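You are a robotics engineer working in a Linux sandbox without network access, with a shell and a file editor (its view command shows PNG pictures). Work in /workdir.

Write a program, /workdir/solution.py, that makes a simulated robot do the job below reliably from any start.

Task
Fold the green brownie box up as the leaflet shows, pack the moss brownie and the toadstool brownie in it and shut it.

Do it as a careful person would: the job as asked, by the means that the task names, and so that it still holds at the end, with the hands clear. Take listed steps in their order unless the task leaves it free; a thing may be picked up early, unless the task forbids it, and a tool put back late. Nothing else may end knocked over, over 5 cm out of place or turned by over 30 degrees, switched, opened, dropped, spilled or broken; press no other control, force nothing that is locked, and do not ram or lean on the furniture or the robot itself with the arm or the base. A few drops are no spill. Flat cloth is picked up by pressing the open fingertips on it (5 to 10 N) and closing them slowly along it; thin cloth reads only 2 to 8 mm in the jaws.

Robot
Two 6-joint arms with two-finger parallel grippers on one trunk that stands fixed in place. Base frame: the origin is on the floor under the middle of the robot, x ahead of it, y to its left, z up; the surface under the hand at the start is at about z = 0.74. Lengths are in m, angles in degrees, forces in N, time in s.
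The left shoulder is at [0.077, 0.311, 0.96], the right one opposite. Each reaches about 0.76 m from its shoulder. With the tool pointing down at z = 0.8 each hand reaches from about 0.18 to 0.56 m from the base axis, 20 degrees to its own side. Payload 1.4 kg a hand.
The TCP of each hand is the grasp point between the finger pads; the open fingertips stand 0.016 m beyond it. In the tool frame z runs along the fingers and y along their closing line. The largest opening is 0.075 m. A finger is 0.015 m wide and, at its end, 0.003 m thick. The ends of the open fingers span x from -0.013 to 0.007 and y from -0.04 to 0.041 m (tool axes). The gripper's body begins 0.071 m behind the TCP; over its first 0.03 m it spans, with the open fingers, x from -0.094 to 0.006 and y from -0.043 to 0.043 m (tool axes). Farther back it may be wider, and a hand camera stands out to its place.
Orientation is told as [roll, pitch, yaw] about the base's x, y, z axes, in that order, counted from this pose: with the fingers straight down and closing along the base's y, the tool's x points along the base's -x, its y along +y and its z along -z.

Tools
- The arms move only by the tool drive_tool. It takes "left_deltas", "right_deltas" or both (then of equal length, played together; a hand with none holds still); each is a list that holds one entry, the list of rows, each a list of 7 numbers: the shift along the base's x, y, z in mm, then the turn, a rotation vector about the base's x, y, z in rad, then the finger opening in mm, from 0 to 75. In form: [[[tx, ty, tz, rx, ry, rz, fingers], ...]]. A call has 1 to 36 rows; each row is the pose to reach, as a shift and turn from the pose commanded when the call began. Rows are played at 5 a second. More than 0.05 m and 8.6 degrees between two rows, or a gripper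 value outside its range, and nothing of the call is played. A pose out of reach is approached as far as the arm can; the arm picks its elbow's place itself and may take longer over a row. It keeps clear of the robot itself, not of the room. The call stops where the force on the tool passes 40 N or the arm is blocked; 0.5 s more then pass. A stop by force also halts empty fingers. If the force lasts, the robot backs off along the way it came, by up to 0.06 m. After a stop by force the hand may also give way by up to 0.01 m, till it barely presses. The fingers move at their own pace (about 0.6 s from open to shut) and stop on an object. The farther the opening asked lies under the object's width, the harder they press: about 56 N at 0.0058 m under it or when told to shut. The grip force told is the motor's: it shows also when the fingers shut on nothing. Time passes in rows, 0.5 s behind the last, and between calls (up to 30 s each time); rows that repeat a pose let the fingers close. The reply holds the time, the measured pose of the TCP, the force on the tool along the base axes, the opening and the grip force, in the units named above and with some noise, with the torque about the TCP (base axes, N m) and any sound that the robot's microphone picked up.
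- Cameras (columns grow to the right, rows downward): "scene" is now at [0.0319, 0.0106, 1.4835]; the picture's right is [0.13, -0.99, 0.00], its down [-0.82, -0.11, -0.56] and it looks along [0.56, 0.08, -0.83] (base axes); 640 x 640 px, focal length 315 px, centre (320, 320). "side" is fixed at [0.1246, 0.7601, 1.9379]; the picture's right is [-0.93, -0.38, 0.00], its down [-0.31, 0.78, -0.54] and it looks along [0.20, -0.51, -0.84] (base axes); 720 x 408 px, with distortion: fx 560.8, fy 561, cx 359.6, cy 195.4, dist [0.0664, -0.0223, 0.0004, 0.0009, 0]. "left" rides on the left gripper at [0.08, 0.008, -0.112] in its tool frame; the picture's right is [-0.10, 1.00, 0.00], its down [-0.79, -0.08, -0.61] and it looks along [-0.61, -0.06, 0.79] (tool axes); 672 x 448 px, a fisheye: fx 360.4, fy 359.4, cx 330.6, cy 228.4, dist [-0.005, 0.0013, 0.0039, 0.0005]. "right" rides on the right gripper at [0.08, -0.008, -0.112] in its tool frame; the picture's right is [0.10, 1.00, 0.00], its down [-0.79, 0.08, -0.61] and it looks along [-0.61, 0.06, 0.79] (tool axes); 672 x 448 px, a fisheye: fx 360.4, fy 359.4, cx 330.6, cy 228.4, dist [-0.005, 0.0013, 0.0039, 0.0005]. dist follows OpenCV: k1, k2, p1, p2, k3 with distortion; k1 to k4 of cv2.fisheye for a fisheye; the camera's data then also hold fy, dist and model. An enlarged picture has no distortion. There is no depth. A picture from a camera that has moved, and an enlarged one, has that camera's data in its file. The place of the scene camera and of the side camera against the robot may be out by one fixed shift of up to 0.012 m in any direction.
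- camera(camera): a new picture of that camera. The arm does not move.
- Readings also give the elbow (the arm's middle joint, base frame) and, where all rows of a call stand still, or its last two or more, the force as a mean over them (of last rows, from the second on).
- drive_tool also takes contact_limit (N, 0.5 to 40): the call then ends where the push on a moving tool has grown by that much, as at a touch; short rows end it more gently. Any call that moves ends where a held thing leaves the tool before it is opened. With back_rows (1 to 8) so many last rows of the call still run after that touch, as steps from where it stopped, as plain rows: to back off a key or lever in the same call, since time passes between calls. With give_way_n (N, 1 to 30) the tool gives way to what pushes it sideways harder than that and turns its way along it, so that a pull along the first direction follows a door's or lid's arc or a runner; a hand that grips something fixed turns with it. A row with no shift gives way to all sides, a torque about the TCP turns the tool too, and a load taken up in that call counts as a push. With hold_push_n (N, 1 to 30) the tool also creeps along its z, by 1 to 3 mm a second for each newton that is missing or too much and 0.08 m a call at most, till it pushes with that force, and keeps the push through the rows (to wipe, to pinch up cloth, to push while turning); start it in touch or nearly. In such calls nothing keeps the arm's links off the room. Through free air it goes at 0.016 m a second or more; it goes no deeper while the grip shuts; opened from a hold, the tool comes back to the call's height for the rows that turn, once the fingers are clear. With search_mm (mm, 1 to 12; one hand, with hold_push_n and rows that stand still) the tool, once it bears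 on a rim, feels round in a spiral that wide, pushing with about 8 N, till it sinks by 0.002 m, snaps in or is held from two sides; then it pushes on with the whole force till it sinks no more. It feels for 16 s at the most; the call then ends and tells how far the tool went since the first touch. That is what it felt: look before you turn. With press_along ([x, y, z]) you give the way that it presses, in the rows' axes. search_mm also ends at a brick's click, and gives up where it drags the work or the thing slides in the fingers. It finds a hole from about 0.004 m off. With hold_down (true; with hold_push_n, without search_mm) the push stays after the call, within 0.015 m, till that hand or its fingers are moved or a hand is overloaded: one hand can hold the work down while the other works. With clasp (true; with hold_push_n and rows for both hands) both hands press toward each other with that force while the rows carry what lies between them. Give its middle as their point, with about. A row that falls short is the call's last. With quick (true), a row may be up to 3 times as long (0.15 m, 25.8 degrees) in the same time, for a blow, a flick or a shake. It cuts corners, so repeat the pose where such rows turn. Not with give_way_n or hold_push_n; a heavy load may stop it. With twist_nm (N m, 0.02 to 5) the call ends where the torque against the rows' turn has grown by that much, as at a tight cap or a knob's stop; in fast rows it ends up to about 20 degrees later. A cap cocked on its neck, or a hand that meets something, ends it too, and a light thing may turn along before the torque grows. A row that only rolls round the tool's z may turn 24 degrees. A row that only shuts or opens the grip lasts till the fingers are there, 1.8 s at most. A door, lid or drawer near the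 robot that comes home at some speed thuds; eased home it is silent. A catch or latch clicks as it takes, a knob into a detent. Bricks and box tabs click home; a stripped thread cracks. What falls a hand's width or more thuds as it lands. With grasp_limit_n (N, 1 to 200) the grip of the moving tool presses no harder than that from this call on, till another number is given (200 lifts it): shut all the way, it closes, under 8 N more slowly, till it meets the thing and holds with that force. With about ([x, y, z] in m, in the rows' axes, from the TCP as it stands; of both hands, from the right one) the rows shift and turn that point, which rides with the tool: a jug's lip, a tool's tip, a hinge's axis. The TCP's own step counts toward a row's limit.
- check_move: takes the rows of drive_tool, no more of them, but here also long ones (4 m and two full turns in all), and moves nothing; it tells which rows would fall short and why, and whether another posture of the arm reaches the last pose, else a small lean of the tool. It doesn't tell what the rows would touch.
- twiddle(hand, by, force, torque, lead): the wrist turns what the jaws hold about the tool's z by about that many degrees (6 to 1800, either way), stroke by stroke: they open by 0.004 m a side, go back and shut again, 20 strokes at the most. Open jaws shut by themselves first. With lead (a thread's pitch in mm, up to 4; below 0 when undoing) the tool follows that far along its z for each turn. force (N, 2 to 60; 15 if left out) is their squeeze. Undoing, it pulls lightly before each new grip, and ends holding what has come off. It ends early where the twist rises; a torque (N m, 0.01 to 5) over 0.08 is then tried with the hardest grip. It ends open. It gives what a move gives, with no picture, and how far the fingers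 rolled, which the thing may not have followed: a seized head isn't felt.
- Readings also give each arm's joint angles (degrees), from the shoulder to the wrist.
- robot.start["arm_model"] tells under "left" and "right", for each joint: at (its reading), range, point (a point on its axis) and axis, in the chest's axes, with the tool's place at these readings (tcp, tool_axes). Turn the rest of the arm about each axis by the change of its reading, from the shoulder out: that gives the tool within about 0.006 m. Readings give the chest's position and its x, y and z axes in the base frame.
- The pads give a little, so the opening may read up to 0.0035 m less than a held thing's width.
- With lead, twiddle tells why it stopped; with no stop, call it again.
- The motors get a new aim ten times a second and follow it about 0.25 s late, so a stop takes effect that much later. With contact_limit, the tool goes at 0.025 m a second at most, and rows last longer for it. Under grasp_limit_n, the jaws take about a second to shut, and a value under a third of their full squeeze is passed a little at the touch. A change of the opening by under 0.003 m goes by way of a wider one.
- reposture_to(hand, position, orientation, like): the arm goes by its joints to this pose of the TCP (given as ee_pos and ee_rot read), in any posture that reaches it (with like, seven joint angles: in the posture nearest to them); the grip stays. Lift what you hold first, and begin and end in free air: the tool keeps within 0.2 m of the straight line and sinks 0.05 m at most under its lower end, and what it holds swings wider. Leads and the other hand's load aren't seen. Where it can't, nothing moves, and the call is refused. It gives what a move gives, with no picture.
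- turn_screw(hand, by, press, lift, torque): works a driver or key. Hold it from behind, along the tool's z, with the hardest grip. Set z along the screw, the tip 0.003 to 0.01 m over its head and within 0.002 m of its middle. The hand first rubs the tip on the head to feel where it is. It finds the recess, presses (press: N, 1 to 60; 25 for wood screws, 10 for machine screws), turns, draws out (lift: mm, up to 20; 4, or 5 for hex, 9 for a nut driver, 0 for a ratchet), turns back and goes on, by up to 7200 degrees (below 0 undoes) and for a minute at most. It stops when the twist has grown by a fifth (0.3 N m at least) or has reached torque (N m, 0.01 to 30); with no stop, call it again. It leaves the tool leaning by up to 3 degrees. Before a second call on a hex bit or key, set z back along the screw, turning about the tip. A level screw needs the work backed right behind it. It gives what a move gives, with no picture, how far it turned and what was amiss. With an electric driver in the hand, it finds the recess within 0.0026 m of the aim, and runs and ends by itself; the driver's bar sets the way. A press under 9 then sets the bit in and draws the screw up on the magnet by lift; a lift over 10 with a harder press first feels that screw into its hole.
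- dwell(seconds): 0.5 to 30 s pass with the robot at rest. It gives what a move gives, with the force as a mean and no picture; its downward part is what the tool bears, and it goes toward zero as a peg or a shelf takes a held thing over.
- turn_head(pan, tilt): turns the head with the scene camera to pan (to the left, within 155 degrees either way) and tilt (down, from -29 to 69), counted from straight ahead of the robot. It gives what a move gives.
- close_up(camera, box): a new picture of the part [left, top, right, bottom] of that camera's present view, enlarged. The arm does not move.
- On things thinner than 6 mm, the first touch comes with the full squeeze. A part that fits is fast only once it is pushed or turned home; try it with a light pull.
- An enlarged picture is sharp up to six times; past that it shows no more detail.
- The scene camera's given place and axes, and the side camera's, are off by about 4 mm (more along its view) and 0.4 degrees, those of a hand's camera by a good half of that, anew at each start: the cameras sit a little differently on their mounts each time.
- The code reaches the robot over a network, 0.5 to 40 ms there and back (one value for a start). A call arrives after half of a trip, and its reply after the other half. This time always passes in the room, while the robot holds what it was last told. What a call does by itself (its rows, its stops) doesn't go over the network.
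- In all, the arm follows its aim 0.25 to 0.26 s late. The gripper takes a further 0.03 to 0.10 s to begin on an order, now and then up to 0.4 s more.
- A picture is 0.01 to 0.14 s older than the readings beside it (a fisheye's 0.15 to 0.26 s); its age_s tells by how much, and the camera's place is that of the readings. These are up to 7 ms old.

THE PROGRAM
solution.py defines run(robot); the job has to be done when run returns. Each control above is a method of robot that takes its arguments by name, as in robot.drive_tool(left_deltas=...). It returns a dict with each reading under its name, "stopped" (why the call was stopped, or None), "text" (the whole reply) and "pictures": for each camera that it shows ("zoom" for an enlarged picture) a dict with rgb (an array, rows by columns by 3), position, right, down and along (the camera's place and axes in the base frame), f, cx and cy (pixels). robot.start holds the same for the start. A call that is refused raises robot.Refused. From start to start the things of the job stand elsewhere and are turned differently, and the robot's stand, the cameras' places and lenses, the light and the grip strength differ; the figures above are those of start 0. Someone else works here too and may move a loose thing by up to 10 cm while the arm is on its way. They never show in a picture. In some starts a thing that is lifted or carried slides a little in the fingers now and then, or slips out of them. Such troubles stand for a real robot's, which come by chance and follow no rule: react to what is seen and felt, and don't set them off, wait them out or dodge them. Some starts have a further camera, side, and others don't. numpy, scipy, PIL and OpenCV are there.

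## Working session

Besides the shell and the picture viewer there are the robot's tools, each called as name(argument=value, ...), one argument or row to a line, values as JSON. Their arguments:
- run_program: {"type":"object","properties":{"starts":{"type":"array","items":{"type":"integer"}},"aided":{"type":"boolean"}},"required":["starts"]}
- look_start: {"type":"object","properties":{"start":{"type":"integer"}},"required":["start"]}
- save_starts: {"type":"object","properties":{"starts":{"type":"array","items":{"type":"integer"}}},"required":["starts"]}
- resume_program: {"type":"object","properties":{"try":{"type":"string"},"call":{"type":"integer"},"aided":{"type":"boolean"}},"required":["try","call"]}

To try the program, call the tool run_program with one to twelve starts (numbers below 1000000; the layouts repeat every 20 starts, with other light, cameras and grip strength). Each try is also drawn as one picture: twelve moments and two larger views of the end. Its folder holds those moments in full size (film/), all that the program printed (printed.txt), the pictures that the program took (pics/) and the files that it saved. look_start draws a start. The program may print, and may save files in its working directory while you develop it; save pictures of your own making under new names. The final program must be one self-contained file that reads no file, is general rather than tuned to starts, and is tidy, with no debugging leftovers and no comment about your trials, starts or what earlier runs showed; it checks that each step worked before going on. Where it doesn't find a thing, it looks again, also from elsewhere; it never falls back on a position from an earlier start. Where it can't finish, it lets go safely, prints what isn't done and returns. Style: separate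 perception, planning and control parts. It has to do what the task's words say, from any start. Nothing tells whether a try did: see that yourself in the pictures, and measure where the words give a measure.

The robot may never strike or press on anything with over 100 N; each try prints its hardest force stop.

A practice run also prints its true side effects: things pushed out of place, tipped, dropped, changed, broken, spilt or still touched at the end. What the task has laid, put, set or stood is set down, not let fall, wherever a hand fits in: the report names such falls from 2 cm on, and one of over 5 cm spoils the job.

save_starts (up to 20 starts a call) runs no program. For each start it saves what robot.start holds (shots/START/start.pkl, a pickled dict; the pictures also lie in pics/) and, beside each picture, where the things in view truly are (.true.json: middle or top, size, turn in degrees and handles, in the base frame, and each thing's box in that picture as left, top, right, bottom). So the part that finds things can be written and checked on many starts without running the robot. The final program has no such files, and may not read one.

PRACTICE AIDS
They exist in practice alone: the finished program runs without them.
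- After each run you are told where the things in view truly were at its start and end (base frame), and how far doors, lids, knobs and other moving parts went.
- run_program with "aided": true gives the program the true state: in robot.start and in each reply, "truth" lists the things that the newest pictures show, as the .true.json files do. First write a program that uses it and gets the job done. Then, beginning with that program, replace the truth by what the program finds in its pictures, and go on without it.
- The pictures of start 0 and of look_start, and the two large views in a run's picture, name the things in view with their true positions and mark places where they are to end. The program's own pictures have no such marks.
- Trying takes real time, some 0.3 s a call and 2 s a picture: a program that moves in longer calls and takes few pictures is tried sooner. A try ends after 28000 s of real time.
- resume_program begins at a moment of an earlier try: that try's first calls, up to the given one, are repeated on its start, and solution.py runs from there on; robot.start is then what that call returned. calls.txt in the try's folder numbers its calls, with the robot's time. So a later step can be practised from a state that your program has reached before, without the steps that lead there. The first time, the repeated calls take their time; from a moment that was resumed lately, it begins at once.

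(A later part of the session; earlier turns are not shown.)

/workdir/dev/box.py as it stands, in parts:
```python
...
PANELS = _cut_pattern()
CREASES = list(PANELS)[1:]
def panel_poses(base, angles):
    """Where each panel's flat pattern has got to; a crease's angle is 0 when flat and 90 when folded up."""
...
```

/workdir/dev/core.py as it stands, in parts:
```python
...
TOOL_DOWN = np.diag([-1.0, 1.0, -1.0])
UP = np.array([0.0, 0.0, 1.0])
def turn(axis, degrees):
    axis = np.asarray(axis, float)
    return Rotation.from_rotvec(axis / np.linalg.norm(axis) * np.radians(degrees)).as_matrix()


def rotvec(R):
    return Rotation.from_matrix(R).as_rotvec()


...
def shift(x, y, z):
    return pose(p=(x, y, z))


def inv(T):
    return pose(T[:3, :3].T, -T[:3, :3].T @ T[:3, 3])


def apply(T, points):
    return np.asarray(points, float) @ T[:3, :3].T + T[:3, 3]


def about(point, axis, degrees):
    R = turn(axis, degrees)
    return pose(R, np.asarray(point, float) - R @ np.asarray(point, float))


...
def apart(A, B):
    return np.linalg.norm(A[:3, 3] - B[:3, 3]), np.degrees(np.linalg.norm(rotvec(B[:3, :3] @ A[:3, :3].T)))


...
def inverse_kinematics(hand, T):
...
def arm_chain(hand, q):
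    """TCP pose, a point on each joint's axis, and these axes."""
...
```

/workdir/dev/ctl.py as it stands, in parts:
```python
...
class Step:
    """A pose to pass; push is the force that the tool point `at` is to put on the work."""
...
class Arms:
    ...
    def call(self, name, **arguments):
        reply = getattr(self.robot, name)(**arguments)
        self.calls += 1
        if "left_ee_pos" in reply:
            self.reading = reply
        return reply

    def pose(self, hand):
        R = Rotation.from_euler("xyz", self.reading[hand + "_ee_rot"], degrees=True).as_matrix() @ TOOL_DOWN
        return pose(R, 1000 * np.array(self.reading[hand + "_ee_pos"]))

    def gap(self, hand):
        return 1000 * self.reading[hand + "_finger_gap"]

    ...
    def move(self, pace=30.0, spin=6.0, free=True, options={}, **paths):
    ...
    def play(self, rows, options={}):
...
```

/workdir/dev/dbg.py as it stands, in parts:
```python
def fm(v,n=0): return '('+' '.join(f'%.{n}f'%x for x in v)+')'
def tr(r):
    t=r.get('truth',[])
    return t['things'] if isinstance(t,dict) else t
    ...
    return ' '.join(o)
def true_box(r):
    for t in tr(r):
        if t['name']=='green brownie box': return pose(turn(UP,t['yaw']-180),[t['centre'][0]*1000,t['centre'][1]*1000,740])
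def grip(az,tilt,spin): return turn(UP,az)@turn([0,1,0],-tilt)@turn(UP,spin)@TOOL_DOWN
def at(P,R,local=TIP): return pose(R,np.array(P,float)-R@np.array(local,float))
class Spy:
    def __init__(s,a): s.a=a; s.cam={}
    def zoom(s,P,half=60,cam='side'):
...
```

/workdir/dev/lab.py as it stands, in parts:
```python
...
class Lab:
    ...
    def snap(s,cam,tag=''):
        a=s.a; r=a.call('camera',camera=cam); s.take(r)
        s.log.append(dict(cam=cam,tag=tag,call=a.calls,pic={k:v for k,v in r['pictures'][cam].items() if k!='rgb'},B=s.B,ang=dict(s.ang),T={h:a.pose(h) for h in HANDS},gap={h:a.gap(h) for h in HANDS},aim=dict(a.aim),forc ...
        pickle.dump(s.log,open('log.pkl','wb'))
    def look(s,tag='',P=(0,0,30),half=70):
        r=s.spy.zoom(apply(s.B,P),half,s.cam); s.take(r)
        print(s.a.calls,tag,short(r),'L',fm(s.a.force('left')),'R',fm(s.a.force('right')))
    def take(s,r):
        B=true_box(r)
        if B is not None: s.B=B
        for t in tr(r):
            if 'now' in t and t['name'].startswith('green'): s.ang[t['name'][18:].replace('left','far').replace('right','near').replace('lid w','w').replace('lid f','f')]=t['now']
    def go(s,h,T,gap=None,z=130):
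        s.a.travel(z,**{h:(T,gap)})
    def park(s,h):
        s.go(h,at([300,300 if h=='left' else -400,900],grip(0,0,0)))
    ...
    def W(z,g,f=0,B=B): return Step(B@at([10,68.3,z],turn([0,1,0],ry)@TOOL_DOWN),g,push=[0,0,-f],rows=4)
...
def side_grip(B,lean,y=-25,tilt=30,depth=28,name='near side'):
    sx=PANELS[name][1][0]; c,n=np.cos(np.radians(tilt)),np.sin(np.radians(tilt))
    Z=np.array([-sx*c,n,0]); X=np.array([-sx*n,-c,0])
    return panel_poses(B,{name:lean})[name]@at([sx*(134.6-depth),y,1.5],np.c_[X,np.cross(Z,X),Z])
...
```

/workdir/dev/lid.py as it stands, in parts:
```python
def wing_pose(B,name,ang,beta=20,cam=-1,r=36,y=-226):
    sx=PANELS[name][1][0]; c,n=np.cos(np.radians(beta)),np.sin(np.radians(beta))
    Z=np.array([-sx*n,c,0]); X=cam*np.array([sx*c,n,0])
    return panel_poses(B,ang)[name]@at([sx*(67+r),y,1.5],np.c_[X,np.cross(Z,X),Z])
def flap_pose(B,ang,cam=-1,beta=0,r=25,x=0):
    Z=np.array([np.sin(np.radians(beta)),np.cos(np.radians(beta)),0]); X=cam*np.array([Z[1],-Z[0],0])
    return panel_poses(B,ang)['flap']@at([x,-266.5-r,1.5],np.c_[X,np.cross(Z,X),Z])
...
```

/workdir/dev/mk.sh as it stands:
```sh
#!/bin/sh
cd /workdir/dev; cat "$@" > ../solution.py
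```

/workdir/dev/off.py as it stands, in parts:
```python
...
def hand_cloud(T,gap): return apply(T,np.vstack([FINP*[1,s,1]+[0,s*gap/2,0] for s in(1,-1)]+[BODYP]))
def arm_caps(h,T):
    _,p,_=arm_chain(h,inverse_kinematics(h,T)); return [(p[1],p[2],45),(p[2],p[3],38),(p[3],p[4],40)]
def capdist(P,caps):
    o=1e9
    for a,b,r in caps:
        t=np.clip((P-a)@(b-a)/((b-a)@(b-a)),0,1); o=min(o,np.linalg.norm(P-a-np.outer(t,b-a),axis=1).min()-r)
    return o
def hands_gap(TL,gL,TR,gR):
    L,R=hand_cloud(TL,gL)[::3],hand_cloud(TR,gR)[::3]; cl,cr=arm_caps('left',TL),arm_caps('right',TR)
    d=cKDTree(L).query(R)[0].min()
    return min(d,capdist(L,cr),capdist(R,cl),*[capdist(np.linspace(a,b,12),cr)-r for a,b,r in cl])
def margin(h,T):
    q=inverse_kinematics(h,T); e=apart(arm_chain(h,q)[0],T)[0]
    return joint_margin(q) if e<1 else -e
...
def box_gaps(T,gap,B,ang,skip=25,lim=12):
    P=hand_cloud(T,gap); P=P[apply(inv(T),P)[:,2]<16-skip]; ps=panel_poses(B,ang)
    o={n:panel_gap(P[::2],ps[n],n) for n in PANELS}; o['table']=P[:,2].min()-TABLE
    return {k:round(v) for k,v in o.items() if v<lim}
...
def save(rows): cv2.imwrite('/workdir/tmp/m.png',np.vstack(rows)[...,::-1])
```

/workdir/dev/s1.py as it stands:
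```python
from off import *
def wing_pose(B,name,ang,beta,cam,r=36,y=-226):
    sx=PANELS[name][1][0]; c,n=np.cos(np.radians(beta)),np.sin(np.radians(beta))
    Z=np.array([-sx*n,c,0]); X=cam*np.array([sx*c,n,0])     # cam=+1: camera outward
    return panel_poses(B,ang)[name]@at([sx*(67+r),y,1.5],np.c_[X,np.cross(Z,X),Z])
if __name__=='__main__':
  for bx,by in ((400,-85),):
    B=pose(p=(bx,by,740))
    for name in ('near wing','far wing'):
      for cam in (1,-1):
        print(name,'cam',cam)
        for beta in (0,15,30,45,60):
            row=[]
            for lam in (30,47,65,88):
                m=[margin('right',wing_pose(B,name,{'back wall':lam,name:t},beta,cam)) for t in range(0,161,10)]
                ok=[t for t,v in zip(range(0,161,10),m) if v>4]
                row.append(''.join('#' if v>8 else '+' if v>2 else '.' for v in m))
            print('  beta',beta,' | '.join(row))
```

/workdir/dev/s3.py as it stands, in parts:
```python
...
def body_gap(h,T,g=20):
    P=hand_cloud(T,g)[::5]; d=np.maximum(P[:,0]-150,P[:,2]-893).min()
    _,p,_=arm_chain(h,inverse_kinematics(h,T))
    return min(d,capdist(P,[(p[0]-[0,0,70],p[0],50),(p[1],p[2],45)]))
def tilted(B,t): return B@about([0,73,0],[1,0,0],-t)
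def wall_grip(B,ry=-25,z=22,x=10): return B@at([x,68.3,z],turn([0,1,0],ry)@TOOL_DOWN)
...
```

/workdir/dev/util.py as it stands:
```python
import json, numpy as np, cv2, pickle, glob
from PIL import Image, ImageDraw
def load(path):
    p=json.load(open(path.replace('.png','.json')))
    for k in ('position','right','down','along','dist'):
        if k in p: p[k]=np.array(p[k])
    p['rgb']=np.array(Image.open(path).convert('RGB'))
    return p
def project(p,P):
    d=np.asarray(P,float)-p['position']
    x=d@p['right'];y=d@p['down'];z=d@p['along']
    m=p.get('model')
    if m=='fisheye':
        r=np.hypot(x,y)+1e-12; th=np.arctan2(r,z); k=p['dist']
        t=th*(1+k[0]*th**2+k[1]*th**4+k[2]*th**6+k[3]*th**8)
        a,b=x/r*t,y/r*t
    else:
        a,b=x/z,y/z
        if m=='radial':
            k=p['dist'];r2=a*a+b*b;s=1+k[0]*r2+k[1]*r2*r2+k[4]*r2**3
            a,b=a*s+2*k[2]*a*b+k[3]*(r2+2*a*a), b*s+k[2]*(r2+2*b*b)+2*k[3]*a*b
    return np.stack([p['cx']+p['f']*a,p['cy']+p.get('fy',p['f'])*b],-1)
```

View /workdir/tmp/m.png

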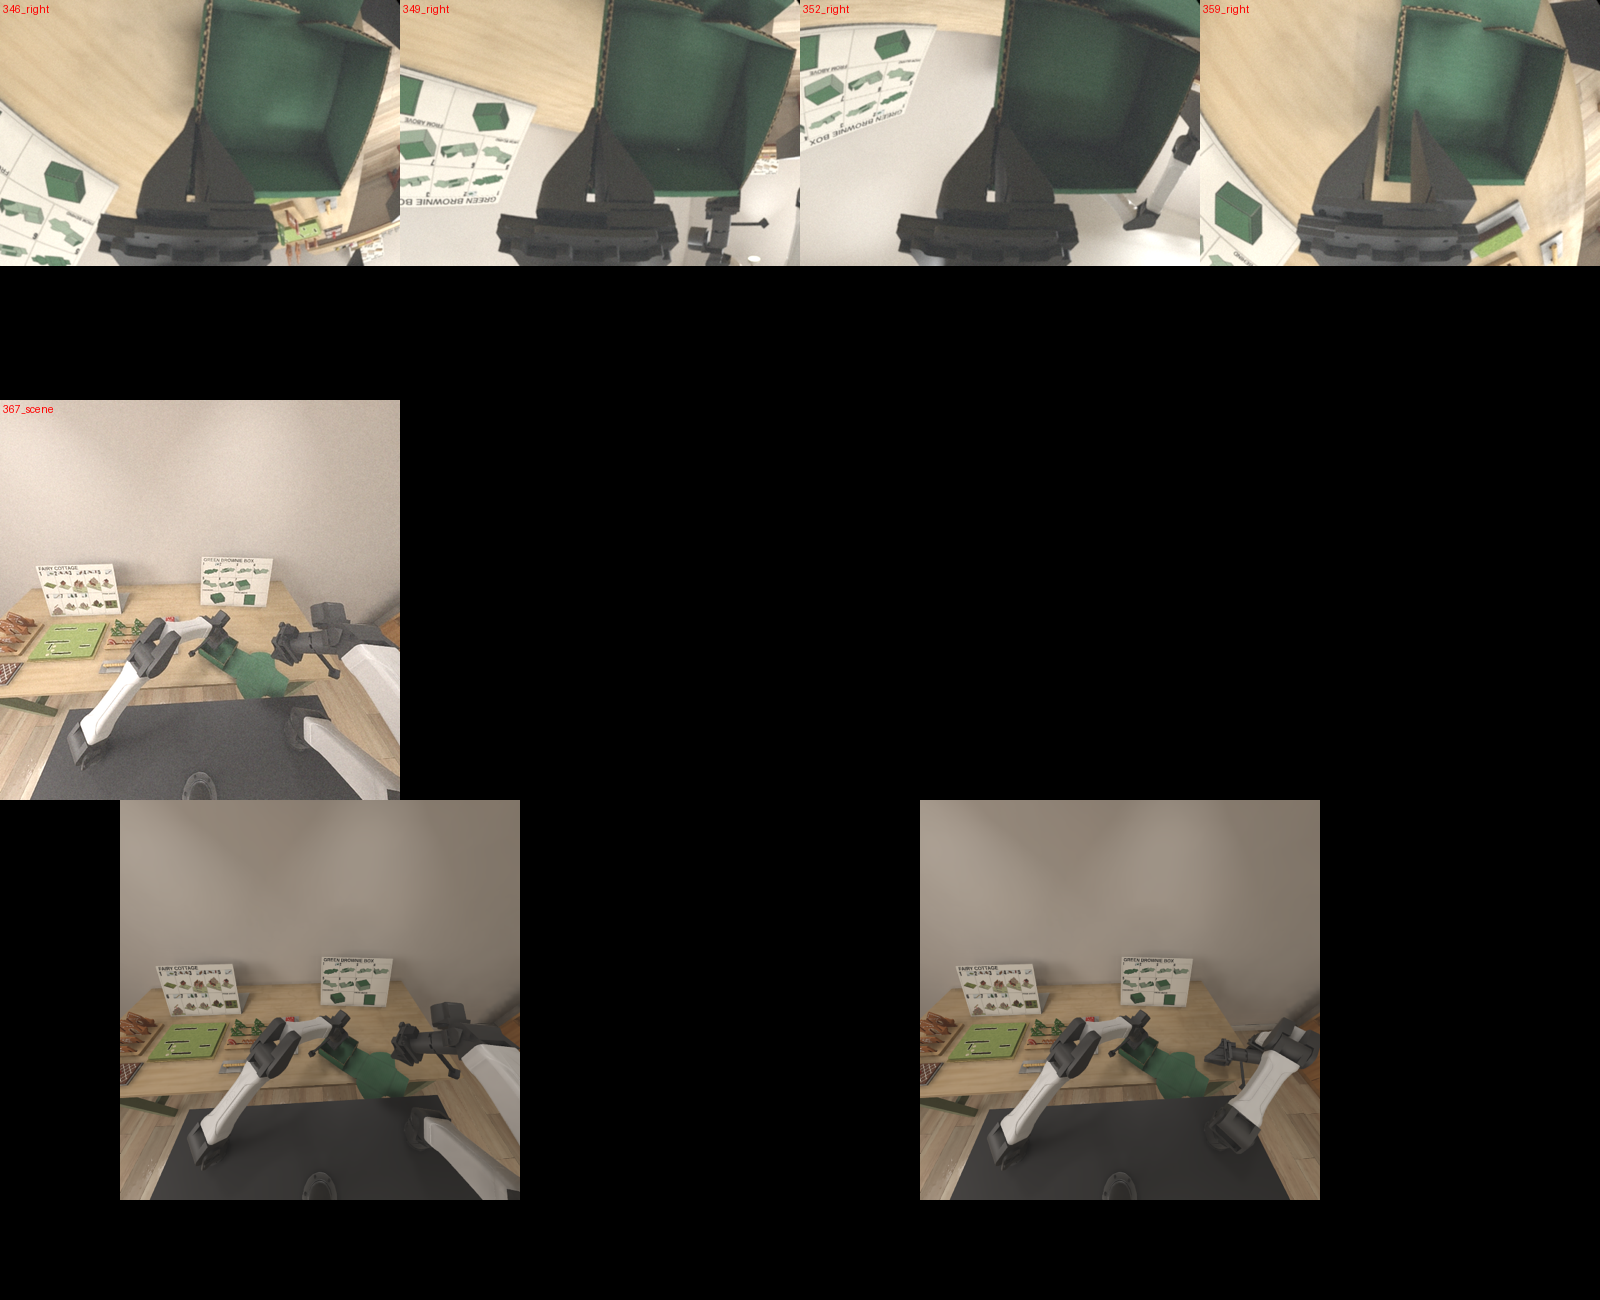

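```bash
cd /workdir; python3 - <<'E'
import sys,pickle; sys.path.insert(0,'dev')
from util import *
exec(open('dev/core.py').read())
p=load('start0/pics/000_side.png'); I=Image.fromarray(p['rgb']).resize((1440,816),Image.LANCZOS); d=ImageDraw.Draw(I)
for z,c in ((.893,'red'),(.80,'yellow'),(.74,'cyan')):
    for x in (.15,):
        q=project(p,[(x,y,z) for y in np.linspace(-.45,.45,10)])*2; d.line([tuple(v) for v in q],fill=c)
I=I.crop((600,0,1440,816))
q=load('runs/044_start13/pics/346_right.png')
import glob
fs=sorted(glob.glob('runs/038_start13/pics/*right.png')+glob.glob('runs/038_start13/pics/*left.png')); print(len(fs))
M=Image.new('RGB',(840+672,896)); M.paste(I,(0,0))
for i,f in enumerate(['runs/044_start13/pics/366_left.png','runs/044_start13/pics/337_right.png']):
    a=np.array(Image.open(f).convert('RGB')).astype(float); M.paste(Image.fromarray((255*(a/a.max())**.55).astype('uint8')),(840,448*i))
M.save('tmp/m.png')
E
```

```text
38
```

View /workdir/tmp/m.png

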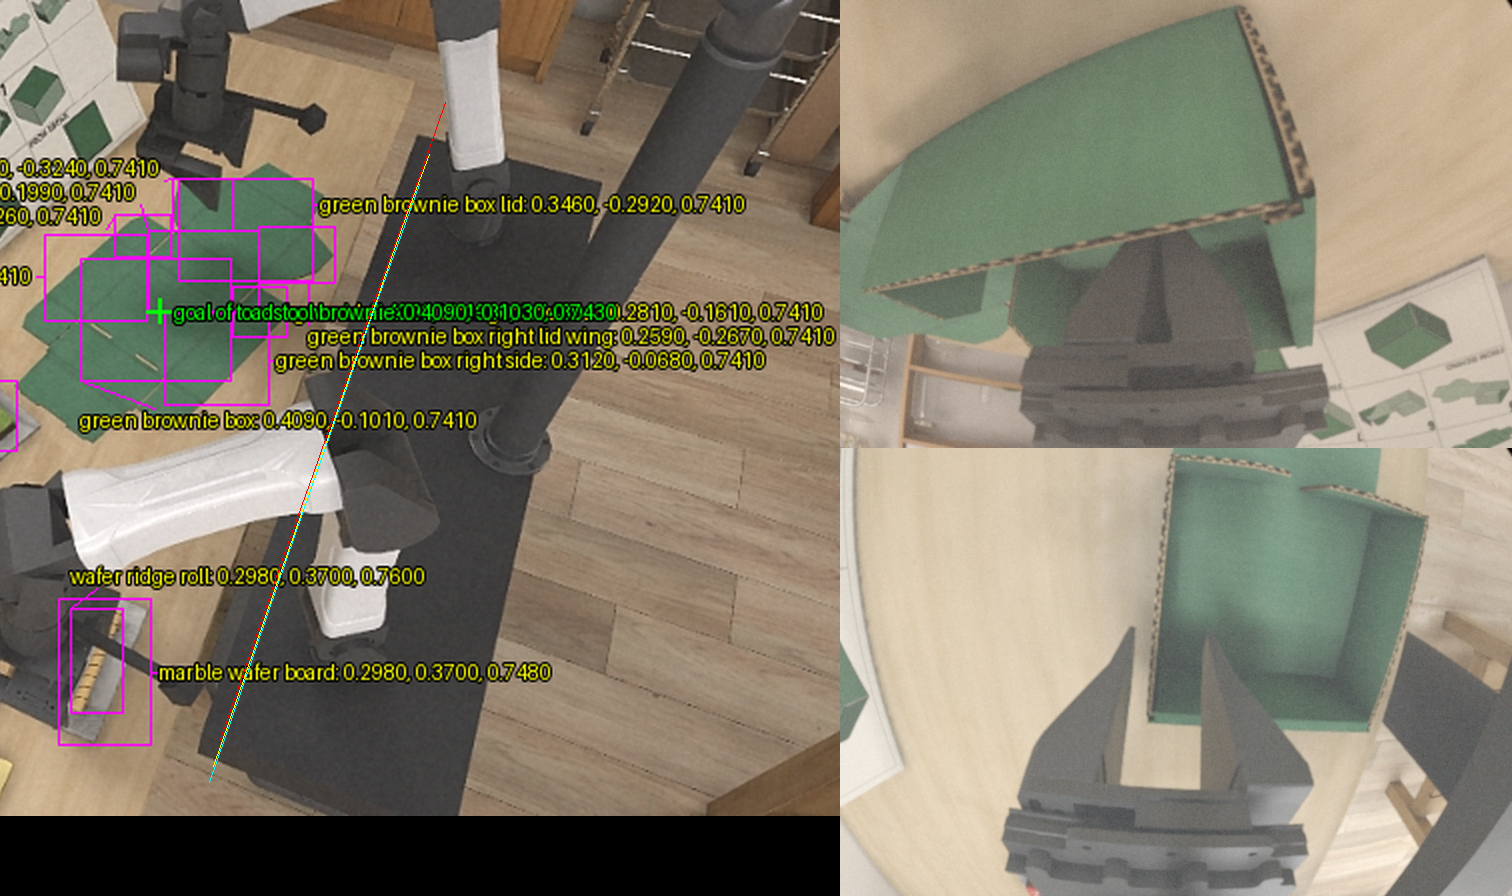

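```bash
cd /workdir
sed -i 's/P\[:,0\]-150/P[:,0]-168/' dev/s3.py
cat > /tmp/chk.py <<'E'
import sys; sys.path.insert(0,'/workdir/dev')
from s3 import *
exec(open('/workdir/dev/lab.py').read()); exec(open('/workdir/dev/lid.py').read())
def xmin(B,ang):
    ps=panel_poses(B,ang); return min(apply(ps[n],[(x,y,0) for x,y in PANELS[n][3]])[:,0].min() for n in ('flap','near wing'))
for x in (400,415):
 for y in (-140,-110):
  for yaw in (-10,-18,-25):
   B=pose(turn(UP,yaw),(x,y,740))
   print(x,y,yaw,'xmin %.0f'%xmin(B,{}),[[round(margin('right',side_grip(B@about([0,-71.5,1.5],[1,0,0],t),90,12,tl,22,'far side'))) for t in (0,45,75,88)] for tl in (-10,0)])
for x in (400,415,430):
 for y in (-110,):
  for yaw in (-35,-42):
   B=pose(turn(UP,yaw),(x,y,740)); o=[]
   for n,q in (('far wing',(18,-1,37)),('near wing',(36,-1,40))):
    Ts=[wing_pose(B,n,{'back wall':lam,n:d},*q)@shift(0,0,z) for lam in (40,48) for d,z in ((0,-40),(0,0),(50,0),(100,0),(157,0),(94,-35))]
    o.append('%s m%s b%s'%(n,fm([margin('right',T) for T in Ts]),fm([body_gap('right',T) for T in Ts[:3]])))
   print(x,y,yaw,'xmin %.0f'%xmin(B,{'back wall':42}),o)
E
cd /workdir/dev; python3 /tmp/chk.py
```

```text
400 -140 -10 xmin 239 [[20, 47, 21, -10], [31, 44, 7, -52]]
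400 -140 -18 xmin 211 [[18, 55, 23, 11], [31, 46, 13, -42]]
400 -140 -25 xmin 190 [[17, 58, 25, 10], [31, 48, 14, 0]]
400 -110 -10 xmin 239 [[15, 51, 23, 5], [28, 45, 13, -46]]
400 -110 -18 xmin 211 [[13, 57, 24, 10], [28, 48, 14, 0]]
400 -110 -25 xmin 190 [[12, 60, 27, 12], [29, 50, 17, 3]]
415 -140 -10 xmin 254 [[16, 47, 22, -8], [28, 44, 9, -51]]
415 -140 -18 xmin 226 [[14, 54, 23, 10], [28, 46, 13, -38]]
415 -140 -25 xmin 205 [[13, 58, 25, 10], [28, 48, 15, 0]]
415 -110 -10 xmin 254 [[9, 49, 23, 8], [24, 45, 13, -44]]
415 -110 -18 xmin 226 [[7, 57, 24, 10], [25, 48, 14, 0]]
415 -110 -25 xmin 205 [[5, 60, 27, 12], [25, 50, 17, 4]]
400 -110 -35 xmin 188 ['far wing m(15 26 37 40 4 45 16 27 32 49 13 40) b(70 72 73)', 'near wing m(12 3 22 41 27 34 15 7 33 34 24 27) b(-55 -75 8)']
400 -110 -42 xmin 179 ['far wing m(25 37 44 34 1 40 25 36 39 44 11 42) b(53 42 45)', 'near wing m(23 15 28 40 35 35 26 19 39 35 31 27) b(-55 -75 -8)']
415 -110 -35 xmin 203 ['far wing m(15 26 36 43 7 46 15 26 31 50 14 40) b(80 87 88)', 'near wing m(9 -1 22 41 26 34 13 5 34 33 22 27) b(-55 -75 16)']
415 -110 -42 xmin 194 ['far wing m(25 37 44 37 2 43 25 35 38 47 13 42) b(56 51 58)', 'near wing m(20 12 28 42 35 36 24 17 40 35 30 27) b(-55 -75 6)']
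430 -110 -35 xmin 218 ['far wing m(14 25 35 46 9 46 14 24 30 50 14 39) b(91 102 103)', 'near wing m(5 -5 23 41 24 35 10 3 35 33 21 26) b(-55 -64 23)']
430 -110 -42 xmin 209 ['far wing m(25 37 44 40 5 46 24 35 37 50 15 43) b(62 66 69)', 'near wing m(17 9 29 44 34 36 22 15 41 34 29 27) b(-55 -67 18)']
```

```bash
cat > /tmp/chk.py <<'E'
import sys; sys.path.insert(0,'/workdir/dev')
from s3 import *
exec(open('/workdir/dev/lab.py').read()); exec(open('/workdir/dev/lid.py').read())
def xmin(B,ang):
    ps=panel_poses(B,ang); P=np.vstack([apply(ps[n],[(x,y,0) for x,y in PANELS[n][3]]) for n in ('flap','near wing')]); return np.maximum(P[:,0]-168,P[:,2]-893).min()
def score(T): 
    m=margin('right',T)
    return m if m<0 else min(m,(body_gap('right',T)-15)/2)
for x,y in ((400,-110),(430,-110)):
 for yaw in (-20,-32,-45):
  B0=pose(turn(UP,yaw),(x,y,740))
  for lam,t in ((-5,30),(-5,45),(44,0),(44,20),(44,35),(65,0),(85,0)):
   B=tilted(B0,t); o=''
   for n in ('far wing','near wing'):
    g=[(min(score(wing_pose(B,n,{'back wall':lam},b)@shift(0,0,z)) for z in (0,-35)),min(score(wing_pose(B,n,{'back wall':lam,n:d},b)) for d in (50,100,157)),b) for b in (-15,0,15,30)]
    o+=' | '+n[0]+' '+' '.join('%3.0f/%3.0f'%q[:2] for q in g)
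   print(x,yaw,'bw%3d t%2d'%(lam,t),'clr%4.0f'%xmin(B,{'back wall':lam}),'L%3.0f'%margin('left',wall_grip(B,-15)),o)
E
cd /workdir/dev; python3 /tmp/chk.py
```

```text
400 -20 bw -5 t30 clr  49 L 62  | f  22/-33  10/-60 -23/-29 -33/ -3 | n  -5/-48 -10/-44 -22/ -3 -32/  3
400 -20 bw -5 t45 clr  64 L 47  | f  39/-54  16/-29 -17/ -8 -36/-16 | n -47/-14 -55/ 17 -51/ 16 -10/ -0
400 -20 bw 44 t 0 clr  52 L 41  | f  30/-59  28/-38  -1/-18 -27/ -2 | n -37/-29 -48/ -2 -55/  6 -45/  5
400 -20 bw 44 t20 clr  71 L 57  | f  38/-26  15/-12 -16/ -1 -43/-12 | n -45/ 19 -26/ 28  -2/ 16   7/ -0
400 -20 bw 44 t35 clr  94 L 58  | f  17/ -7 -13/ -3 -45/-37 -87/-77 | n -17/ 21  -2/ 15  10/ -2  21/-22
400 -20 bw 65 t 0 clr  69 L 41  | f  48/-27  24/-13  -2/ -2 -29/-14 | n -46/ 12 -28/ 21  -4/ 19 -13/  9
400 -20 bw 85 t 0 clr  88 L 41  | f  31/ -5   8/  3 -16/ -7 -63/-53 | n -14/ 34  -1/ 29   9/ 12  -1/ -6
400 -32 bw -5 t30 clr  22 L 42  | f   3/-44  12/-41   1/ -4 -23/ -1 | n -15/-59 -30/-20 -32/ -6 -30/  3
400 -32 bw -5 t45 clr  56 L 41  | f  36/-32  31/ -6   5/ 12 -22/  1 | n -58/ -3 -15/  3  -1/ 14   2/ 13
400 -32 bw 44 t 0 clr  27 L 33  | f  11/-43  21/-18  18/  3  -7/  7 | n -56/-27 -57/-12 -14/  0 -25/  1
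400 -32 bw 44 t20 clr  57 L 41  | f  43/ -9  25/  5   4/ 10 -23/-12 | n -14/ 14  11/ 24  14/ 24  10/  9
400 -32 bw 44 t35 clr  92 L 42  | f  19/  7   0/  5 -13/-17 -47/-59 | n   4/ 27  13/ 16  16/ -2  16/-22
400 -32 bw 65 t 0 clr  53 L 33  | f  37/-10  34/  5  13/ 16 -11/ -1 | n -15/  5   0/ 18  -4/ 18 -13/ 15
400 -32 bw 85 t 0 clr  83 L 33  | f  32/  8  15/ 17  -6/ -8 -25/-34 | n   5/ 33  15/ 29   9/ 11  -1/ -7
400 -45 bw -5 t30 clr   3 L -2  | f  -4/-55   3/ -8   7/ -2  -2/ -2 | n -45/-38 -30/-24 -26/-23 -29/-23
400 -45 bw -5 t45 clr  56 L-21  | f  25/ -1  23/ 21  22/ 25  -1/ 14 | n  10/ -4  11/ -4  13/  7  -2/ 10
400 -45 bw 44 t 0 clr  10 L 22  | f  -0/-16   8/ -1  15/  2  13/  1 | n -26/ -2 -21/-16 -28/-16 -35/ -7
400 -45 bw 44 t20 clr  50 L 12  | f  45/ 13  32/ 26  16/ 19  -2/ -1 | n  15/ 10  14/ 24  12/ 27  10/ 11
400 -45 bw 44 t35 clr  94 L -8  | f  20/ 17   8/ 11  -8/-16 -32/-34 | n  12/ 30  14/ 17  12/ -3   8/-27
400 -45 bw 65 t 0 clr  45 L 22  | f  26/ 12  40/ 26  26/ 26   7/  9 | n   2/  5  -2/ 16  -6/ 16 -13/ 17
400 -45 bw 85 t 0 clr  84 L 22  | f  32/ 24  20/ 24   6/  1 -11/-12 | n  20/ 33  15/ 29   9/ 10  -1/-10
430 -20 bw -5 t30 clr  79 L 51  | f  22/-36   9/-57 -20/-23 -60/ -9 | n -11/-53 -20/-32 -43/  5 -27/ -0
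430 -20 bw -5 t45 clr  94 L 47  | f  40/-51  14/-27 -13/ -7 -63/-13 | n -51/-10 -57/ 17 -39/ 15  -3/ -4
430 -20 bw 44 t 0 clr  82 L 27  | f  42/-56  26/-35  -9/-16 -47/ -2 | n -42/-24 -57/  5 -57/ 13 -30/ 11
430 -20 bw 44 t20 clr 101 L 45  | f  36/-26  10/-13 -21/-10 -71/-39 | n -45/ 20 -29/ 32 -10/ 14   6/ -5
430 -20 bw 44 t35 clr 121 L 52  | f  13/ -8 -21/-12 -71/-62 -114/-104 | n -20/ 19  -7/ 13   4/ -7  13/-26
430 -20 bw 65 t 0 clr  99 L 27  | f  46/-26  21/-13 -20/ -3 -57/-21 | n -46/ 17 -30/ 31 -11/ 23 -10/  5
430 -20 bw 85 t 0 clr 118 L 27  | f  28/ -6  -0/  2 -44/-35 -92/-81 | n -17/ 33  -6/ 26   4/  7   1/-14
430 -32 bw -5 t30 clr  52 L 25  | f  10/-52  21/-30   0/  1 -31/  4 | n -29/-37 -61/-14 -52/  1 -40/ 11
430 -32 bw -5 t45 clr  76 L 20  | f  44/-29  32/ -5   3/ 12 -34/ -4 | n -51/  8 -16/ 16   6/ 24   8/ 11
430 -32 bw 44 t 0 clr  57 L 15  | f  18/-38  31/-15  16/  4 -13/ 12 | n -57/-18 -40/ -5 -13/  6 -10/  9
430 -32 bw 44 t20 clr  87 L 24  | f  43/ -9  23/  4  -1/  6 -21/ -8 | n -17/ 28   4/ 33  17/ 23  11/  5
430 -32 bw 44 t35 clr 118 L 24  | f  17/  6  -7/ -3 -35/-43 -74/-85 | n  -0/ 26  13/ 15  18/ -6  20/-22
430 -32 bw 65 t 0 clr  83 L 15  | f  47/-10  32/  4   9/ 14 -29/-10 | n -18/  8   3/ 26  -2/ 27 -13/ 15
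430 -32 bw 85 t 0 clr 113 L 15  | f  30/  7  10/ 14  -6/-15 -50/-62 | n   1/ 35  13/ 27  12/  8   0/-13
430 -45 bw -5 t30 clr  31 L-29  | f   1/-37   7/  1  13/ -1  -3/ -0 | n -45/-16 -37/-23 -16/-13 -28/ -9
430 -45 bw -5 t45 clr  66 L-49  | f  37/  2  35/ 20  23/ 28  -2/ 12 | n   9/  6  15/  8  16/ 17  10/ 20
430 -45 bw 44 t 0 clr  40 L -7  | f   6/-11  16/ 10  24/  9  11/ 11 | n  -2/-28 -18/-15 -26/ -2 -35/  4
430 -45 bw 44 t20 clr  80 L-19  | f  46/ 12  32/ 24  15/ 16  -6/ -7 | n  16/ 22  20/ 33  16/ 26  11/  9
430 -45 bw 44 t35 clr 121 L-35  | f  19/ 16   4/  7 -16/-18 -25/-61 | n  11/ 30  14/ 15  14/ -8  11/-15
430 -45 bw 65 t 0 clr  75 L -7  | f  37/ 11  42/ 24  24/ 26   4/  4 | n   9/  5   4/ 26  -2/ 27 -13/ 19
430 -45 bw 85 t 0 clr 114 L -7  | f  30/ 23  17/ 20   1/ -9 -27/-37 | n  20/ 33  21/ 27  13/  6   3/-18
```

```bash
cat > /tmp/chk.py <<'E'
import sys; sys.path.insert(0,'/workdir/dev')
from s3 import *
exec(open('/workdir/dev/lab.py').read()); exec(open('/workdir/dev/lid.py').read())
def score(T): 
    m=margin('right',T)
    return m if m<0 else min(m,(body_gap('right',T)-15)/2)
for x,y in ((410,-110),):
 for yaw in (0,-15,-35):
  B=pose(turn(UP,yaw),(x,y,740))
  for cam in (-1,1):
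   for beta in (0,20,35):
    print(yaw,cam,beta,'grasp',fm([score(flap_pose(B,{'back wall':l},cam,beta)@shift(0,0,z)) for l in (30,48,65) for z in (-35,0)]),'fold',fm([score(flap_pose(B,{'back wall':l,'flap':105},cam,beta)) for l in (0,15,30,48)]),'rest',fm([score(flap_pose(B,{'back wall':l,'flap':60},cam,beta)@shift(0,0,z)) for l in (35,48) for z in (0,-35)]),'raise',fm([score(flap_pose(B,{'back wall':l,'flap':f},cam,beta)) for l,f in ((88,0),(88,40),(70,45))]))
E
cd /workdir/dev; python3 /tmp/chk.py
```

```text
0 -1 0 grasp (-26 -14 -5 4 2 11) fold (48 39 22 -9) rest (25 18 17 9) raise (5 -28 -0)
0 -1 20 grasp (9 20 26 34 31 39) fold (34 34 34 24) rest (36 39 39 37) raise (32 8 28)
0 -1 35 grasp (13 22 20 23 39 31) fold (23 23 23 21) rest (23 21 25 29) raise (44 32 32)
0 1 0 grasp (-11 -6 -25 -28 -49 -51) fold (-58 -55 -38 -11) rest (-58 -58 -52 -50) raise (-43 -17 -35)
0 1 20 grasp (-10 -17 -34 -41 -57 -61) fold (-50 -56 -58 -32) rest (-55 -55 -58 -55) raise (-40 -23 -41)
0 1 35 grasp (-24 -40 -48 -58 -57 -53) fold (-45 -45 -47 -57) rest (-53 -53 -59 -61) raise (-38 -33 -49)
-15 -1 0 grasp (4 7 14 23 14 23) fold (27 33 13 -20) rest (29 21 15 7) raise (9 -5 -4)
-15 -1 20 grasp (-8 -11 21 23 29 32) fold (4 9 17 1) rest (23 24 35 29) raise (30 -9 17)
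-15 -1 35 grasp (-20 -16 5 7 19 25) fold (-8 -4 2 10) rest (5 7 16 25) raise (44 10 32)
-15 1 0 grasp (-7 -12 -36 -42 -57 -54) fold (-47 -33 -16 -12) rest (-48 -47 -32 -30) raise (-24 -21 -17)
-15 1 20 grasp (-16 -29 -50 -60 -43 -40) fold (-51 -39 -23 1) rest (-47 -45 -32 -28) raise (-18 -2 -16)
-15 1 35 grasp (-34 -59 -55 -45 -32 -30) fold (-56 -49 -35 -8) rest (-47 -44 -35 -28) raise (-15 -5 -19)
-35 -1 0 grasp (-6 -7 -3 -3 25 30) fold (-3 12 6 -25) rest (27 22 13 5) raise (12 -8 -7)
-35 -1 20 grasp (-25 -23 -16 -6 34 35) fold (-22 -10 4 -16) rest (20 24 24 15) raise (24 -27 3)
-35 -1 35 grasp (-30 -27 -8 2 35 31) fold (-37 -24 -11 -10) rest (2 17 16 20) raise (32 -17 10)
-35 1 0 grasp (-7 -18 -58 -53 -22 -19) fold (-14 -2 7 -20) rest (-15 -14 -2 -1) raise (2 -31 -5)
-35 1 20 grasp (-6 -38 -34 -21 2 1) fold (-2 -9 5 -10) rest (-2 3 8 12) raise (12 -17 5)
-35 1 35 grasp (-2 -39 -3 -0 20 12) fold (-28 -20 -5 -3) rest (-9 0 6 13) raise (19 -8 13)
```

```bash
cd /workdir/dev; cat > lid.py <<'E'
def wing_pose(B,name,ang,beta=0,r=36,y=-226):
    sx=PANELS[name][1][0]; c,n=np.cos(np.radians(beta)),np.sin(np.radians(beta))
    Z=np.array([-sx*n,c,0]); X=-np.array([sx*c,n,0])
    return panel_poses(B,ang)[name]@at([sx*(67+r),y,1.5],np.c_[X,np.cross(Z,X),Z])
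def flap_pose(B,ang,beta=20,r=28,x=0):
    Z=np.array([np.sin(np.radians(beta)),np.cos(np.radians(beta)),0]); X=-np.array([Z[1],-Z[0],0])
    return panel_poses(B,ang)['flap']@at([x,-266.5-r,1.5],np.c_[X,np.cross(Z,X),Z],(0,0,16))
def tilted(B,t): return B@about([0,73,0],[1,0,0],-t)
def wall_grip(B,ry=-18,z=22,x=10): return B@at([x,68.3,z],turn([0,1,0],ry)@TOOL_DOWN)
def spot(yaw,t=0,x=400,y=-110): return tilted(pose(turn(UP,yaw),(x,y,740)),t)
def jpath(h,Ts):
    o=[]
    for A,B in zip(Ts,Ts[1:]):
        p,q=inverse_kinematics(h,A),inverse_kinematics(h,B); d,w=apart(A,B); n=int(max(d/35,w/7,abs(p-q).max()/8))+1
        o+=[arm_chain(h,p+(q-p)*u)[0] for u in np.arange(1,n+1)/n]
    return o
def through(s,h,Ts,gap=None): s.a.move(pace=46,spin=8.2,**{h:[Step(T,gap) for T in jpath(h,[s.a.pose(h)]+Ts)]})
def back(d): return shift(0,0,-d)
def slide(s,h,G,f=3):
    a=s.a; T2=G@inv(s.B)@a.pose(h); C=T2; es=[]
    a.move(**{h:[Step(C,push=[0,0,-f])]},pace=15,spin=4)
    for k in range(4):
        P=a.pose(h); e=(T2-P)[:3,3]*[1,1,0]; w=np.degrees(rotvec(T2[:3,:3]@P[:3,:3].T)[2]); es.append(fm([*e[:2],w]))
        if np.linalg.norm(e)<5 and abs(w)<1.5: break
        C=shift(*e)@about(C[:3,3],UP,w)@C; a.move(**{h:[Step(C,push=[0,0,-f],rows=2)]},pace=15)
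    s.look('slid'+''.join(es))
E
cat >> off.py <<'E'
def body_gap(h,T,g=20):
    P=hand_cloud(T,g)[::5]; d=np.maximum(P[:,0]-168,P[:,2]-893).min()
    _,p,_=arm_chain(h,inverse_kinematics(h,T))
    return min(d,capdist(P,[(p[0]-[0,0,70],p[0],50),(p[1],p[2],45)]))
TRAY={n:90 for n in CREASES if not any(w in n for w in('back wall','lid','flap','wing'))}
def arm_box(h,T,B,ang):
    ps=panel_poses(B,ang); P=np.vstack([apply(ps[n],[(x,y,0) for x,y in PANELS[n][3]]) for n in PANELS]); return capdist(P,arm_caps(h,T))
def report(tag,h,Ts,B,ang,gap=36,other=None,skip=0,ignore=()):
    g={}
    for T in Ts:
        for k,v in box_gaps(T,gap,B,ang,skip=skip,lim=25).items():
            if k not in ignore: g[k]=min(g.get(k,99),v)
    print(tag,'n%d m%.0f b%.0f arm%.0f'%(len(Ts),min(margin(h,T) for T in Ts),min(body_gap(h,T) for T in Ts),min(arm_box(h,T,B,ang) for T in Ts)),g,'' if other is None else 'h%.0f'%min(hands_gap(*((other,9,T,gap) if h=='right' else (T,gap,other,9))) for T in Ts[::2]))
for f in ('lab.py','lid.py'): exec(open(f'{D}/{f}').read())
E
cat > /tmp/chk.py <<'E'
import sys; sys.path.insert(0,'/workdir/dev')
from off import *
PARK=at([300,-400,900],grip(0,0,0))
Y=-35
a0={**TRAY,'back wall':-4,'lid':-2}; B=spot(Y,45); W=wing_pose(B,'far wing',a0,-5)
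print('L',[round(margin('left',wall_grip(spot(y,t)))) for y,t in ((-5,0),(-5,45),(-20,30),(Y,45),(Y,20),(Y,0))])
report('park>far','right',jpath('right',[PARK,W@back(60)]),spot(-5),{**TRAY})
for y,t in ((-5,15),(-10,30),(-20,42),(Y,45)): report('swing %d %d'%(y,t),'right',[W@back(60)],spot(y,t),a0)
report('in','right',[W@back(d) for d in (60,30,0)],B,a0,ignore=['far wing'])
for t,bw,d in ((30,25,30),(15,55,60),(0,88,90),(0,88,157),(0,48,94),(10,48,94),(20,48,94)):
    a={**TRAY,'back wall':bw,'far wing':d}; report('tw %d %d %d'%(t,bw,d),'right',[wing_pose(spot(Y,t),'far wing',a,-5)],spot(Y,t),a,3,wall_grip(spot(Y,t)),ignore=['far wing'])
a={**TRAY,'back wall':47,'far wing':94}; B=spot(Y,20); F=wing_pose(B,'far wing',a,-5); N=wing_pose(B,'near wing',a,8)
for d in (60,90,120): report('far>near %d'%d,'right',jpath('right',[F@back(50),F@back(d),N@back(d),N@back(50)]),B,a)
for d in (0,50,100,157): report('near %d'%d,'right',[wing_pose(B,'near wing',{**a,'near wing':d},8)],B,{**a,'near wing':d},3,wall_grip(B),ignore=['near wing'])
a['near wing']=94; N=wing_pose(B,'near wing',a,8); B2=spot(-3); G=flap_pose(B2,a)
report('near out','right',[N@back(50),N@back(100)],B,a)
for y,t in ((Y,20),(Y,0),(-20,0),(-3,0)): report('turn %d %d'%(y,t),'right',[N@back(100)],spot(y,t),a)
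report('near>flap','right',jpath('right',[N@back(100),G@back(70),G@back(45)]),B2,a)
for bw,f in ((47,0),(45,50),(42,105),(45,60)): report('flap %d'%f,'right',[flap_pose(B2,{'back wall':bw,'flap':f})],B2,{**a,'back wall':bw,'flap':f},3,wall_grip(B2),ignore=['flap'])
E
python3 /tmp/chk.py
```

```text
L [48, 58, 64, 41, 44, 40]
park>far n9 m28 b69 arm240 {} 
swing -5 15 n1 m35 b75 arm194 {} 
swing -10 30 n1 m35 b75 arm142 {} 
swing -20 42 n1 m35 b75 arm128 {'flap': 6} 
swing -35 45 n1 m35 b75 arm116 {} 
in n3 m35 b75 arm82 {'flap': 15} 
tw 30 25 30 n1 m44 b110 arm81 {'lid': 24, 'flap': 19} h233
tw 15 55 60 n1 m37 b117 arm78 {'lid': 25} h156
tw 0 88 90 n1 m25 b152 arm74 {'lid': 25, 'flap': 20} h10
tw 0 88 157 n1 m20 b140 arm64 {'lid': -1, 'flap': -1} h24
tw 0 48 94 n1 m39 b82 arm73 {'lid': 24, 'flap': 18} h169
tw 10 48 94 n1 m50 b102 arm73 {'lid': 24, 'flap': 18} h166
tw 20 48 94 n1 m36 b132 arm73 {'lid': 24, 'flap': 17} h154
far>near 60 n15 m23 b80 arm123 {'flap': 7, 'lid': 21} 
far>near 90 n17 m16 b80 arm132 {'flap': 11} 
far>near 120 n19 m9 b80 arm136 {'flap': 19} 
near 0 n1 m29 b47 arm106 {} h210
near 50 n1 m34 b75 arm102 {} h129
near 100 n1 m29 b76 arm92 {} h119
near 157 n1 m30 b75 arm53 {'lid': -1, 'flap': -1} h179
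near out n2 m7 b70 arm133 {} 
turn -35 20 n1 m7 b70 arm164 {} 
turn -35 0 n1 m7 b70 arm103 {} 
turn -20 0 n1 m7 b70 arm154 {} 
turn -3 0 n1 m7 b70 arm212 {} 
near>flap n11 m8 b72 arm164 {'flap': 23} 
flap 0 n1 m38 b67 arm123 {} h246
flap 50 n1 m46 b89 arm123 {} h189
flap 105 n1 m29 b68 arm119 {'lid': 22} h26
flap 60 n1 m45 b84 arm123 {} h163
```

```bash
cd /workdir/dev; sed -i 's/def wing_pose(B,name,ang,beta=0,r=36,y=-226)/def wing_pose(B,name,ang,beta=0,r=44,y=-236)/; s/def wall_grip(B,ry=-18,z=22,x=10)/def wall_grip(B,ry=-18,z=22,x=-10)/' lid.py
python3 - <<'E'
s=open('dbg.py').read()
s=s.replace("""def true_box(r):
    for t in tr(r):
        if t['name']=='green brownie box': return pose(turn(UP,t['yaw']-180),[t['centre'][0]*1000,t['centre'][1]*1000,740])""",
"""def true_box(r):
    for t in tr(r):
        if t['name']=='green brownie box': return pose(turn(UP,t['yaw']-180),[t['centre'][0]*1000,t['centre'][1]*1000,740])
def true_tilted(r):
    for t in tr(r):
        if t['name']=='green brownie box':
            R=turn(UP,t['yaw']-180)@turn([1,0,0],-t['tilt']); return pose(R,np.array(t['centre'])*1000-R[:,2]*1.5)""")
open('dbg.py','w').write(s)
s=open('lab.py').read()
s=s.replace("        if B is not None: s.B=B\n","        if B is not None: s.B=B; s.Bt=true_tilted(r)\n        s.truth=tr(r)\n")
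s=s.replace("B=s.B,ang=dict(s.ang),","B=s.B,Bt=s.Bt,truth=s.truth,ang=dict(s.ang),")
open('lab.py','w').write(s)
E
cat > e20.py <<'E'
LP=((0,-130,100),110)
def take(s,W,tag):
    a=s.a; s.snap('right','before '+tag); s.look('before '+tag,*LP)
    a.move(right=[Step(W()@back(40))]); s.snap('right','before '+tag)
    a.move(right=[Step(W())],pace=15); a.play({'right':[(a.aim['right'],0)]*2},dict(grasp_limit_n=200)); s.snap('right','grasped '+tag); s.look('grasped %.1f'%a.gap('right'),*LP)
def run(robot):
    s=Lab(robot); a=s.a; Y=-35
    P=lambda dp:side_grip(s.B,90,-25,20,dp,'near side')
    s.go('right',P(-15),30,110); a.move(right=[Step(P(25))]); a.play({'right':[(a.aim['right'],0)]*2},dict(grasp_limit_n=200))
    slide(s,'right',spot(-5)); a.play({'right':[(a.aim['right'],24)]*2}); a.move(right=[Step(P(-45))])
    s.park('right'); s.look('slid')
    s.go('left',wall_grip(s.B,z=78),36,110); s.snap('left','over wall'); a.move(left=[Step(wall_grip(s.B))]); 
    a.play({'left':[(a.aim['left'],0)]*3},dict(grasp_limit_n=25)); s.look('wall %.1f'%a.gap('left'))
    L=inv(s.B)@a.pose('left'); H=lambda y,t,f=4:Step(spot(y,t)@L,push=[0,0,-f])
    a0={'back wall':-4,'lid':-2}
    through(s,'right',[wing_pose(spot(Y,45),'far wing',a0,-3)@back(75)],50)
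    a.move(left=[H(-5,0),H(-5,20),H(-12,35),H(-25,45),H(Y,45)],spin=5,free=False); s.look('tilted',*LP); s.snap('scene')
    take(s,lambda:wing_pose(s.Bt,'far wing',s.ang,-3),'far wing')
    def both(seq,name='far wing',beta=-3):
        q=np.vstack([np.linspace(p,r,int(np.abs(np.subtract(r,p)).max()/6)+2)[1:] for p,r in zip(seq,seq[1:])])
        a.move(left=[H(Y,t) for t,_,_ in q],right=[Step(wing_pose(spot(Y,t),name,{'back wall':b,name:d},beta)) for t,b,d in q],spin=9,pace=45,free=False)
    both([(45,-4,0),(0,60,20),(0,88,20)]); s.look('raised',*LP); s.snap('right','raised'); a.call('dwell',seconds=4)
    both([(0,88,20),(0,72,100)]); s.look('100',*LP); both([(0,72,100),(0,72,157)]); s.snap('right','twisted'); a.call('dwell',seconds=12); s.look('157',*LP)
    both([(0,72,157),(20,47,92)]); a.play({'right':[(a.aim['right'],30)]*2}); F=a.pose('right'); a.move(right=[Step(F@back(50))]); s.snap('right','off'); s.look('off',*LP)
    N=wing_pose(s.Bt,'near wing',s.ang,8); through(s,'right',[F@back(90),N@back(90),N@back(70)],50)
    take(s,lambda:wing_pose(s.Bt,'near wing',s.ang,8),'near wing'); b=s.ang['back wall']
    both([(20,b,0),(20,b,157)],'near wing',8); s.snap('right','twisted'); a.call('dwell',seconds=12); s.look('157',*LP)
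    both([(20,b,157),(20,b,92)],'near wing',8); a.play({'right':[(a.aim['right'],30)]*2}); F=a.pose('right'); a.move(right=[Step(F@back(50))]); s.snap('right','off'); s.look('off',*LP)
    a.move(right=[Step(F@back(85))]); a.move(left=[H(Y,0),H(-3,0)],spin=5,free=False); s.look('turned',*LP); s.snap('scene')
E
./mk.sh core.py box.py ctl.py dbg.py lab.py lid.py e20.py; cd ..; python3 -c "import solution"
```

```text
(no output)
```

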